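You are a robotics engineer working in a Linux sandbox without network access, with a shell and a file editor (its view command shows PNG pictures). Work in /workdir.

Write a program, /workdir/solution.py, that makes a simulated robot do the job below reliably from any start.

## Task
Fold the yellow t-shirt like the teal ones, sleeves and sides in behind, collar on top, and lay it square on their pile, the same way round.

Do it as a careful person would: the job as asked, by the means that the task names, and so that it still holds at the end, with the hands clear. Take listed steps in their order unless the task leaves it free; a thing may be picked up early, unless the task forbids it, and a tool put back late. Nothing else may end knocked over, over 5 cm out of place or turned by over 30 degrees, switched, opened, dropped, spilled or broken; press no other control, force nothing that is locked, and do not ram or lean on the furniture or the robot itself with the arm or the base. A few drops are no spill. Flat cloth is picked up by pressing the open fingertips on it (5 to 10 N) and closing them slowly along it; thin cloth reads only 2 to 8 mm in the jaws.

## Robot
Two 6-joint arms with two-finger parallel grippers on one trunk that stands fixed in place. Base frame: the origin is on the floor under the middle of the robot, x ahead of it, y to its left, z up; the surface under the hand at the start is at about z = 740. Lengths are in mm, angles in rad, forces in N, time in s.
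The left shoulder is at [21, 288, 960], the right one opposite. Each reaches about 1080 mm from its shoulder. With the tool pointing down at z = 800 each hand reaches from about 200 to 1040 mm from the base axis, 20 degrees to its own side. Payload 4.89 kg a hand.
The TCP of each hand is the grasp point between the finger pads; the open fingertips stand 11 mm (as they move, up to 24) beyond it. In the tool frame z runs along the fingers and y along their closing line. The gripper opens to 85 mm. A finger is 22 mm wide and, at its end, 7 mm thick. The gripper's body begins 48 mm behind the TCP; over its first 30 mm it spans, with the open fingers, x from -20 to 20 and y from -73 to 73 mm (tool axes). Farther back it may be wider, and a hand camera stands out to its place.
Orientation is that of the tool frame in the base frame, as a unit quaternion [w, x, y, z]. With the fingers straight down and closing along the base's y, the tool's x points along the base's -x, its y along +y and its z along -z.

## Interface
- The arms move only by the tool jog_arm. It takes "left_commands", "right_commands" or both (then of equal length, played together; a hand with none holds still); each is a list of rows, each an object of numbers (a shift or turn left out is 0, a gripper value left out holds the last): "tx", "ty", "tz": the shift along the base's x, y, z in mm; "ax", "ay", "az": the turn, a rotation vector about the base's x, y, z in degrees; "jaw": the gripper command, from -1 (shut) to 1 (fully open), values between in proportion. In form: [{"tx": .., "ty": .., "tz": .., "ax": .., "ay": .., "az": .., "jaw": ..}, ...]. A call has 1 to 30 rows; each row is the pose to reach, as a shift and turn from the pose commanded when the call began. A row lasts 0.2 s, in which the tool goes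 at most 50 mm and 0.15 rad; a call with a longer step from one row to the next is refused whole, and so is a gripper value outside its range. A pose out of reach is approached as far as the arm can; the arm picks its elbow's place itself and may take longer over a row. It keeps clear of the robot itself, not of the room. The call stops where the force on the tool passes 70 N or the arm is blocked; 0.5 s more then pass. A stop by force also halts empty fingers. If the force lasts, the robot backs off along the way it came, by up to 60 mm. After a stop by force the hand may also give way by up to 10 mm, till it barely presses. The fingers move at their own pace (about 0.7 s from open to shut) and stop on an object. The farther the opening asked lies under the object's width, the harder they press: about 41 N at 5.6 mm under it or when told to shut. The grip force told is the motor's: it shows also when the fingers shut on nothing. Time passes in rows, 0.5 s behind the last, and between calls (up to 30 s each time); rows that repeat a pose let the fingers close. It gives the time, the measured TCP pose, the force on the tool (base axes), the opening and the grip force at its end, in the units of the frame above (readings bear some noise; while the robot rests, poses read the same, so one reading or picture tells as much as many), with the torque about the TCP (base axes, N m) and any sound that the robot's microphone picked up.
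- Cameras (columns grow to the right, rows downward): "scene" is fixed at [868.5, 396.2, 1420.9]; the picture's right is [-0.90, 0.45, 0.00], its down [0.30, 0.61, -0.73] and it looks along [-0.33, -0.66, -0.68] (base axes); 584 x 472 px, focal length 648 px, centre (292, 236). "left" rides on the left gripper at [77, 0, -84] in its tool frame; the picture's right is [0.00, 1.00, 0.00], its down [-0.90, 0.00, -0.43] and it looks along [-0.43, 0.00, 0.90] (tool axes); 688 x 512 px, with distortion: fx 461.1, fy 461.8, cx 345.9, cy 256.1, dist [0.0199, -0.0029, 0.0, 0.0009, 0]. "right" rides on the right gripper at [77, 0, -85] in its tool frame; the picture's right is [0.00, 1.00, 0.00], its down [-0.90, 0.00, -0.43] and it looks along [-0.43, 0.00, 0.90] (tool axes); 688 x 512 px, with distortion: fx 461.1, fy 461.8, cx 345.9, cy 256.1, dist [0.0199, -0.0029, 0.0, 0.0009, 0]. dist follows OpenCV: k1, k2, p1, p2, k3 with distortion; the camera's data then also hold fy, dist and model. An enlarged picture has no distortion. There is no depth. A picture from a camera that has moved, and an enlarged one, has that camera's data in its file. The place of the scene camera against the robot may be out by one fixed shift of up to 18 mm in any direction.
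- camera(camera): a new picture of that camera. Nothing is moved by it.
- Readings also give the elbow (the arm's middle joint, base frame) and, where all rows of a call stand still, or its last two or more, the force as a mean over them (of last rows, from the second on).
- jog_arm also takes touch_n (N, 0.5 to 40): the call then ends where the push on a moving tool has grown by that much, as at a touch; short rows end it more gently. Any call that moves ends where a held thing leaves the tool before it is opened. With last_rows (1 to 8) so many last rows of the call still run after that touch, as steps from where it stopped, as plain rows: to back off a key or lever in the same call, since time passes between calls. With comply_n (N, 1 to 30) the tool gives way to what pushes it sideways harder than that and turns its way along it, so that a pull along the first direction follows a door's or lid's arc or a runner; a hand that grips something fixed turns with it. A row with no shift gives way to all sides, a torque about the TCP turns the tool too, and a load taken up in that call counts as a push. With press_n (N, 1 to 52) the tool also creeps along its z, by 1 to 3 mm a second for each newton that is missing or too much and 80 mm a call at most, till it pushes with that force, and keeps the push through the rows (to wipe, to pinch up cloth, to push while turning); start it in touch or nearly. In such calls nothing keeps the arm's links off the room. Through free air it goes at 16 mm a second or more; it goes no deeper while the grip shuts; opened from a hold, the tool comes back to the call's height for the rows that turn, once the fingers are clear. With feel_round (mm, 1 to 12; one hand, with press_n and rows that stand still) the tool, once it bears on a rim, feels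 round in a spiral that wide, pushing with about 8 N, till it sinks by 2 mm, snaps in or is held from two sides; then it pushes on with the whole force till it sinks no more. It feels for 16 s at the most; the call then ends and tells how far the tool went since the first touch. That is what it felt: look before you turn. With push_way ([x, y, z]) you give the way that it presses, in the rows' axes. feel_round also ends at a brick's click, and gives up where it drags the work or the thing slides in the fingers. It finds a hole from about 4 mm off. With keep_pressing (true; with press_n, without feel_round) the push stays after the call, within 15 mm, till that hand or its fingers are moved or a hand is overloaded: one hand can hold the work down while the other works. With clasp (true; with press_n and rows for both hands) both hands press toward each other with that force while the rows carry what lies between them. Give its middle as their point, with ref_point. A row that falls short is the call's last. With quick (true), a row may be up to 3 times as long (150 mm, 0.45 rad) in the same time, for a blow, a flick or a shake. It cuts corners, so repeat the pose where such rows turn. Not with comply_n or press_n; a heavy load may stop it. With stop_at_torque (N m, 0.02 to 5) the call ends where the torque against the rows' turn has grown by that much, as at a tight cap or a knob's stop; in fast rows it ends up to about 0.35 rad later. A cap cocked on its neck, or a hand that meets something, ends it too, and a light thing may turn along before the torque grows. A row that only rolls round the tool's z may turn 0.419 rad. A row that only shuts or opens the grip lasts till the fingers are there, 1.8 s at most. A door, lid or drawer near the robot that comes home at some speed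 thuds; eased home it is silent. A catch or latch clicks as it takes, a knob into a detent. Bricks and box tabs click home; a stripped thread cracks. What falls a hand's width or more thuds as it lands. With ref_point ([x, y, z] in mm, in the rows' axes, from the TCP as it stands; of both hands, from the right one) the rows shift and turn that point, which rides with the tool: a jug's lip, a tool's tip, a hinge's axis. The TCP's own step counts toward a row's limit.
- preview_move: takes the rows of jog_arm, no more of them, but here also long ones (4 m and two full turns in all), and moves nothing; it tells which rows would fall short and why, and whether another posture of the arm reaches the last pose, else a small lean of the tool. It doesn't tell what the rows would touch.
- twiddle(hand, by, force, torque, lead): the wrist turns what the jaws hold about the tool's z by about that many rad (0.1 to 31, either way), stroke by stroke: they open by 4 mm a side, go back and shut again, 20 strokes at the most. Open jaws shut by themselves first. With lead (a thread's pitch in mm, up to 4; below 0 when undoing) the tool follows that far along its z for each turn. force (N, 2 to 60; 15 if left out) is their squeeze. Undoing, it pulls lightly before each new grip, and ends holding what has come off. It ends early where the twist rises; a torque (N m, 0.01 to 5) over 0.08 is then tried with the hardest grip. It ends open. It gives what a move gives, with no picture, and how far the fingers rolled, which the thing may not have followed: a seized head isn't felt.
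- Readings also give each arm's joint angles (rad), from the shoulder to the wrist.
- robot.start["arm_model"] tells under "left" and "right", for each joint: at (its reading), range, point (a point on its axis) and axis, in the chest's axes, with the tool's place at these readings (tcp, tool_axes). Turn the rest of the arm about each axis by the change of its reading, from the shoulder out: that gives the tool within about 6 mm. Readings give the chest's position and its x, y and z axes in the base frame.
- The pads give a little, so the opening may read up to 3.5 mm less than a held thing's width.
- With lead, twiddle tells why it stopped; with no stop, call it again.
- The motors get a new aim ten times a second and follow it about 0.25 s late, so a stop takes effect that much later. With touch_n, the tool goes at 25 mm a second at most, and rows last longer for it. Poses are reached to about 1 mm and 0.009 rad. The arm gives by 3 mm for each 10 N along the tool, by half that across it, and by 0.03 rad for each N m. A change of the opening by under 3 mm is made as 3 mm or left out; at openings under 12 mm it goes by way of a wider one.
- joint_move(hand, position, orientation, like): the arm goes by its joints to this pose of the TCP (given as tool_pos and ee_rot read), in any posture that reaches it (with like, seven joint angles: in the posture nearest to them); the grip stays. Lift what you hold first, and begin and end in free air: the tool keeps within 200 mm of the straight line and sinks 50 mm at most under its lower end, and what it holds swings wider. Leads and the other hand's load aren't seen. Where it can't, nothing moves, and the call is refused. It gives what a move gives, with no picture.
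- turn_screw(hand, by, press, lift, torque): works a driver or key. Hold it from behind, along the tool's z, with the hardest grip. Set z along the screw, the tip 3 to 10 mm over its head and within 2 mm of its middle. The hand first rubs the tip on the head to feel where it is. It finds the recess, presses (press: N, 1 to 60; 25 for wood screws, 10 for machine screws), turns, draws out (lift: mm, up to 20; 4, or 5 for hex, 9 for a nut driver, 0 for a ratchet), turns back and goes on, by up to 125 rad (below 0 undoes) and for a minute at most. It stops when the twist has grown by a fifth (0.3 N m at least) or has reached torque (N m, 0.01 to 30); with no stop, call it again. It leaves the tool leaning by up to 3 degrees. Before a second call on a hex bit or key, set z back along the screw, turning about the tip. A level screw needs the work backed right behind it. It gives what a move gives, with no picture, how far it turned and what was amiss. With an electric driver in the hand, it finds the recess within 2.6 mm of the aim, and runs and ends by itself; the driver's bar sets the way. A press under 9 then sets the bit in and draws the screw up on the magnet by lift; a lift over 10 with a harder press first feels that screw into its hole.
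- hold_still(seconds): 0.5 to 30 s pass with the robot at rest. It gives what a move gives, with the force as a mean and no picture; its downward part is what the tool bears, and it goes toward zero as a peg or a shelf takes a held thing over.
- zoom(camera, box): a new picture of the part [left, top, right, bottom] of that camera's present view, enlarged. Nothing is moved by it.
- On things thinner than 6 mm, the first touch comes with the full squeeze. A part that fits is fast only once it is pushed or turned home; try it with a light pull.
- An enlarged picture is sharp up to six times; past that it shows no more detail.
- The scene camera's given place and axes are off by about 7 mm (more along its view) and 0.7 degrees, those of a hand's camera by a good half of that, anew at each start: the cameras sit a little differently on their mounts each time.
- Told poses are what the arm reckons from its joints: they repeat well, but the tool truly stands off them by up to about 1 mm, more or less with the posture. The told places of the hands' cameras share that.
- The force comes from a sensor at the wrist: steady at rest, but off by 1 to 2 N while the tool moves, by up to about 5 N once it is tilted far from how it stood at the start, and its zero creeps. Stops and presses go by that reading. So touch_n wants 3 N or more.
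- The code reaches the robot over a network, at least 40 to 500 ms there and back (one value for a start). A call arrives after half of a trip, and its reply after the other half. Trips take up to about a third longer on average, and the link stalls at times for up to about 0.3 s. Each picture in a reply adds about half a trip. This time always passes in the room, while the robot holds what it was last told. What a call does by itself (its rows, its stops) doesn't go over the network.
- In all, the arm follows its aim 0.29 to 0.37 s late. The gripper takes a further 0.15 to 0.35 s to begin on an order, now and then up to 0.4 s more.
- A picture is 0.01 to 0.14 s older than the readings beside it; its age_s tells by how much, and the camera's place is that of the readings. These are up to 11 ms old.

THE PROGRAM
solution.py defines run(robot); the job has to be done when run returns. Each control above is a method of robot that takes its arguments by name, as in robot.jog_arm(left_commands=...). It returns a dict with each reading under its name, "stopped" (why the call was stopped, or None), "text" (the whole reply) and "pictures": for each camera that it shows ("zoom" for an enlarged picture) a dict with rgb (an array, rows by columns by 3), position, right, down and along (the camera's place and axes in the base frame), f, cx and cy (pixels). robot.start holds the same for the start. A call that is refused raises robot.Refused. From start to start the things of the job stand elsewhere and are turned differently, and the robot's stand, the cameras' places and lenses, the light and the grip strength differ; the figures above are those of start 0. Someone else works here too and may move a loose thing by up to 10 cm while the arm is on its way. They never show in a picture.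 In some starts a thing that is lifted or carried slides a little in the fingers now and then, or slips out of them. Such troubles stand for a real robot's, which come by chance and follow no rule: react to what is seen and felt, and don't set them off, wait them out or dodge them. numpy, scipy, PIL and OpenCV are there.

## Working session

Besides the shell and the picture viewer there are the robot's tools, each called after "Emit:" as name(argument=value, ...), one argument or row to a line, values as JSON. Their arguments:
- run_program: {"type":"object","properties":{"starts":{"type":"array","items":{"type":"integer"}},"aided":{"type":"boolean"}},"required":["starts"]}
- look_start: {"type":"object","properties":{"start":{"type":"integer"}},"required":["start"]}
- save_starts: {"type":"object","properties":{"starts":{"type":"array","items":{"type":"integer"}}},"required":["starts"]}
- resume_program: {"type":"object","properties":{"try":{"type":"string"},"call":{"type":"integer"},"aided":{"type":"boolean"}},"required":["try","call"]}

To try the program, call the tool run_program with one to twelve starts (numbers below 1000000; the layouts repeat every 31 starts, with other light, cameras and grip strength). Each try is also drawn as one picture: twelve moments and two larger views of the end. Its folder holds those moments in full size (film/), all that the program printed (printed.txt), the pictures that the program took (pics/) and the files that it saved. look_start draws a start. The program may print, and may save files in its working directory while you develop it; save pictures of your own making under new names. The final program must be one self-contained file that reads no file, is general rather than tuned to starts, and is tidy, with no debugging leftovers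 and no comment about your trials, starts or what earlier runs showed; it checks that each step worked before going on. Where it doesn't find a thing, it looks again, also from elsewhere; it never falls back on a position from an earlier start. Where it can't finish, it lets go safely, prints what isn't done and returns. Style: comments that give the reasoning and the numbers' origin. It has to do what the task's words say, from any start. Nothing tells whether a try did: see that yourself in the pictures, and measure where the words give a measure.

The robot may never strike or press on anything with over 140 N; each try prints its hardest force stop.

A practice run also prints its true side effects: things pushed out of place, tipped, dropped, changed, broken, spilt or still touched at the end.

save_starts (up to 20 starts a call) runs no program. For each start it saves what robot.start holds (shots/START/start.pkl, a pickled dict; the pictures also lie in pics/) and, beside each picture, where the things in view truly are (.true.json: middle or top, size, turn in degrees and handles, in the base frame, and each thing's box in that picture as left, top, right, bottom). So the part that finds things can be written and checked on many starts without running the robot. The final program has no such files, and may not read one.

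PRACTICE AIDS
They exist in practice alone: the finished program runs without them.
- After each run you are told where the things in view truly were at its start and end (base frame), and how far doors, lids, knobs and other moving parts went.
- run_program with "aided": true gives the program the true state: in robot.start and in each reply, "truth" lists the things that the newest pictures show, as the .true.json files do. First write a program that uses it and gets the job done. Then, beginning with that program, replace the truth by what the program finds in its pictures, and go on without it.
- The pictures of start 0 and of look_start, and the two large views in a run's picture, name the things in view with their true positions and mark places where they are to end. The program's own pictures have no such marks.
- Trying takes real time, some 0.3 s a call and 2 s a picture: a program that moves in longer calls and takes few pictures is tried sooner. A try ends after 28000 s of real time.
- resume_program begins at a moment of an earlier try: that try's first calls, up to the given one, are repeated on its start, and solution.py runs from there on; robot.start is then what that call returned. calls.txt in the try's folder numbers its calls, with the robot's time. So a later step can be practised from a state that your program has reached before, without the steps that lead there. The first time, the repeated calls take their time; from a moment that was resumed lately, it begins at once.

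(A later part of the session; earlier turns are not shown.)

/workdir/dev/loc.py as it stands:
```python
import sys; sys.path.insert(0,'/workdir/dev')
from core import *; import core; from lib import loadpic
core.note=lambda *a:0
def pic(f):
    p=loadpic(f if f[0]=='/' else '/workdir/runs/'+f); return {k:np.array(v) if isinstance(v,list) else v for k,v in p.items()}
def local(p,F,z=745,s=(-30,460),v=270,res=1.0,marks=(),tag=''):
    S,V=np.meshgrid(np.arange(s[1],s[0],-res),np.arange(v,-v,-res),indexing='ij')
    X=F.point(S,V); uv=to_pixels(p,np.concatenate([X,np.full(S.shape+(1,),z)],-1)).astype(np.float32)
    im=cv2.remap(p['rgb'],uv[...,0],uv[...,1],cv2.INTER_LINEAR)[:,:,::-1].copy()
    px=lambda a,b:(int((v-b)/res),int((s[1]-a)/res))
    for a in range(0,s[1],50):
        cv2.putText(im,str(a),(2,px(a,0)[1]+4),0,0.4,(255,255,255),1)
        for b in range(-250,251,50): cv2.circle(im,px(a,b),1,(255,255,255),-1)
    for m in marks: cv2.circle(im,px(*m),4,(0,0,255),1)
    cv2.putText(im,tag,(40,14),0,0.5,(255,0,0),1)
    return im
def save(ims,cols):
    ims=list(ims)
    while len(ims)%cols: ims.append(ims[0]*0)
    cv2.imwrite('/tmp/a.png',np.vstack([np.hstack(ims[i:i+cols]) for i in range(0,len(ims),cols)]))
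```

```bash
cd /workdir; cmp solution.py runs/038_start3036/solution.py && echo same; timeout 200 python dev/res2.py "038_*" 6; cp /tmp/a.png /tmp/b.png; timeout 100 python dev/meas.py "038_start300* 038_start301* 038_start302* 038_start3031 038_start3036"
```

```text
same
3008 samecam pile 218x179 | len 225 wid 192 max 200 | fold end -3 collar end +5 sides [8. 5.] most [12.  9.] bulge [4. 4.] collar -7
3009 samecam pile 220x181 | len 236 wid 189 max 196 | fold end -1 collar end +15 sides [4. 5.] most [8. 8.] bulge [4. 3.] collar +5
3011 samecam pile 215x178 | len 225 wid 184 max 194 | fold end -4 collar end +6 sides [ 7. -1.] most [14.  2.] bulge [7. 3.] collar +2
3014 samecam pile 219x181 | len 239 wid 192 max 203 | fold end -1 collar end +20 sides [8. 3.] most [14.  8.] bulge [6. 5.] collar +11
3016 samecam pile 217x179 | len 231 wid 181 max 189 | fold end -6 collar end +8 sides [-1.  3.] most [3. 7.] bulge [4. 4.] collar +8
3018 samecam pile 219x181 | len 233 wid 188 max 196 | fold end -7 collar end +6 sides [ 7. -0.] most [11.  5.] bulge [4. 5.] collar +5
3021 samecam pile 219x181 | len 229 wid 196 max 206 | fold end -1 collar end +9 sides [10.  5.] most [17.  8.] bulge [7. 2.] collar -5
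3024 samecam pile 220x181 | len 243 wid 182 max 194 | fold end -6 collar end +17 sides [ 7. -6.] most [15. -1.] bulge [8. 4.] collar +14
3027 samecam pile 219x180 | len 233 wid 190 max 200 | fold end -5 collar end +9 sides [8. 3.] most [12.  8.] bulge [4. 5.] collar +16
3031 samecam pile 218x179 | len 232 wid 196 max 205 | fold end -0 collar end +14 sides [11.  6.] most [19.  7.] bulge [8. 1.] collar -4
3036 samecam pile 217x179 | len 232 wid 190 max 198 | fold end -1 collar end +15 sides [11.  0.] most [14.  4.] bulge [4. 4.] collar +7
```

View /tmp/b.png

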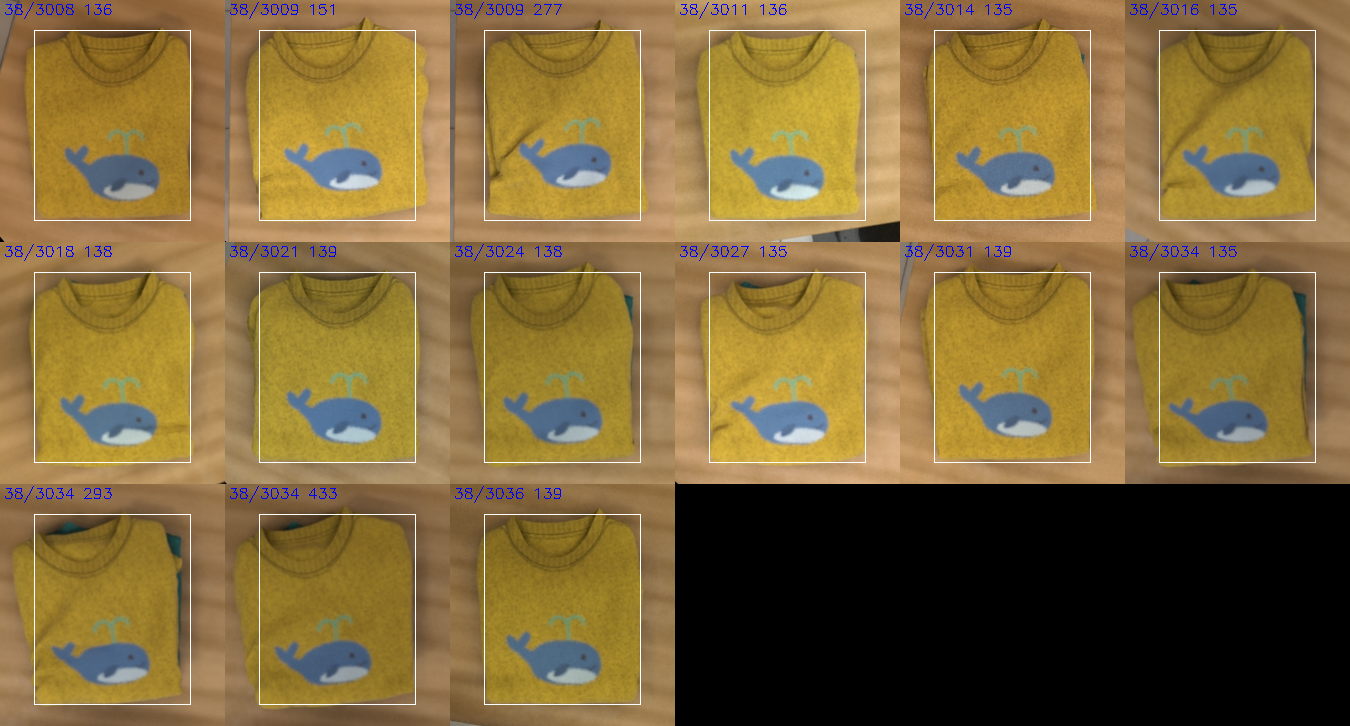

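View /workdir/runs/038_start3034/film.png

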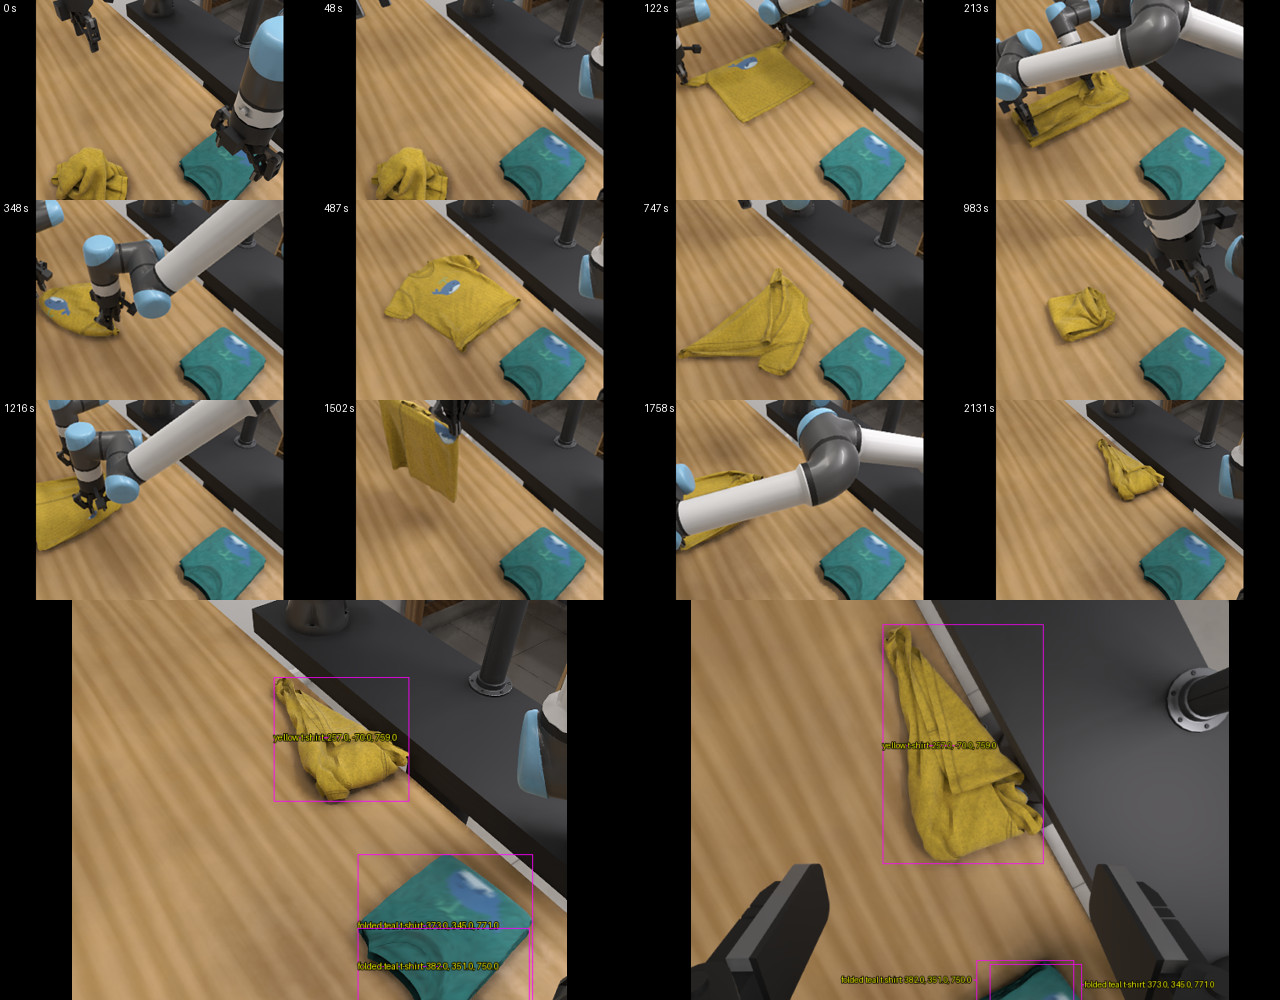

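```bash
cd /workdir; sed -n 50,56p runs/038_start3034/calls.txt | cut -c1-220; grep -il "slip\|left the\|leaves\|thud\|stopp" runs/03[78]_*/calls.txt | head -30; grep -c "too little" runs/03[78]_*/printed.txt | grep -v ':0'; cmp solution.py sol_final_a.py && echo unchanged
```

```text
50 131.1 s camera
51 132.3 s preview_move
52 137.4 s jog_arm
53 139.9 s jog_arm
54 146.8 s jog_arm
55 153.5 s jog_arm
56 157.1 s jog_arm
runs/037_start2043/printed.txt:2
runs/038_start3009/printed.txt:1
runs/038_start3034/printed.txt:1
unchanged
```

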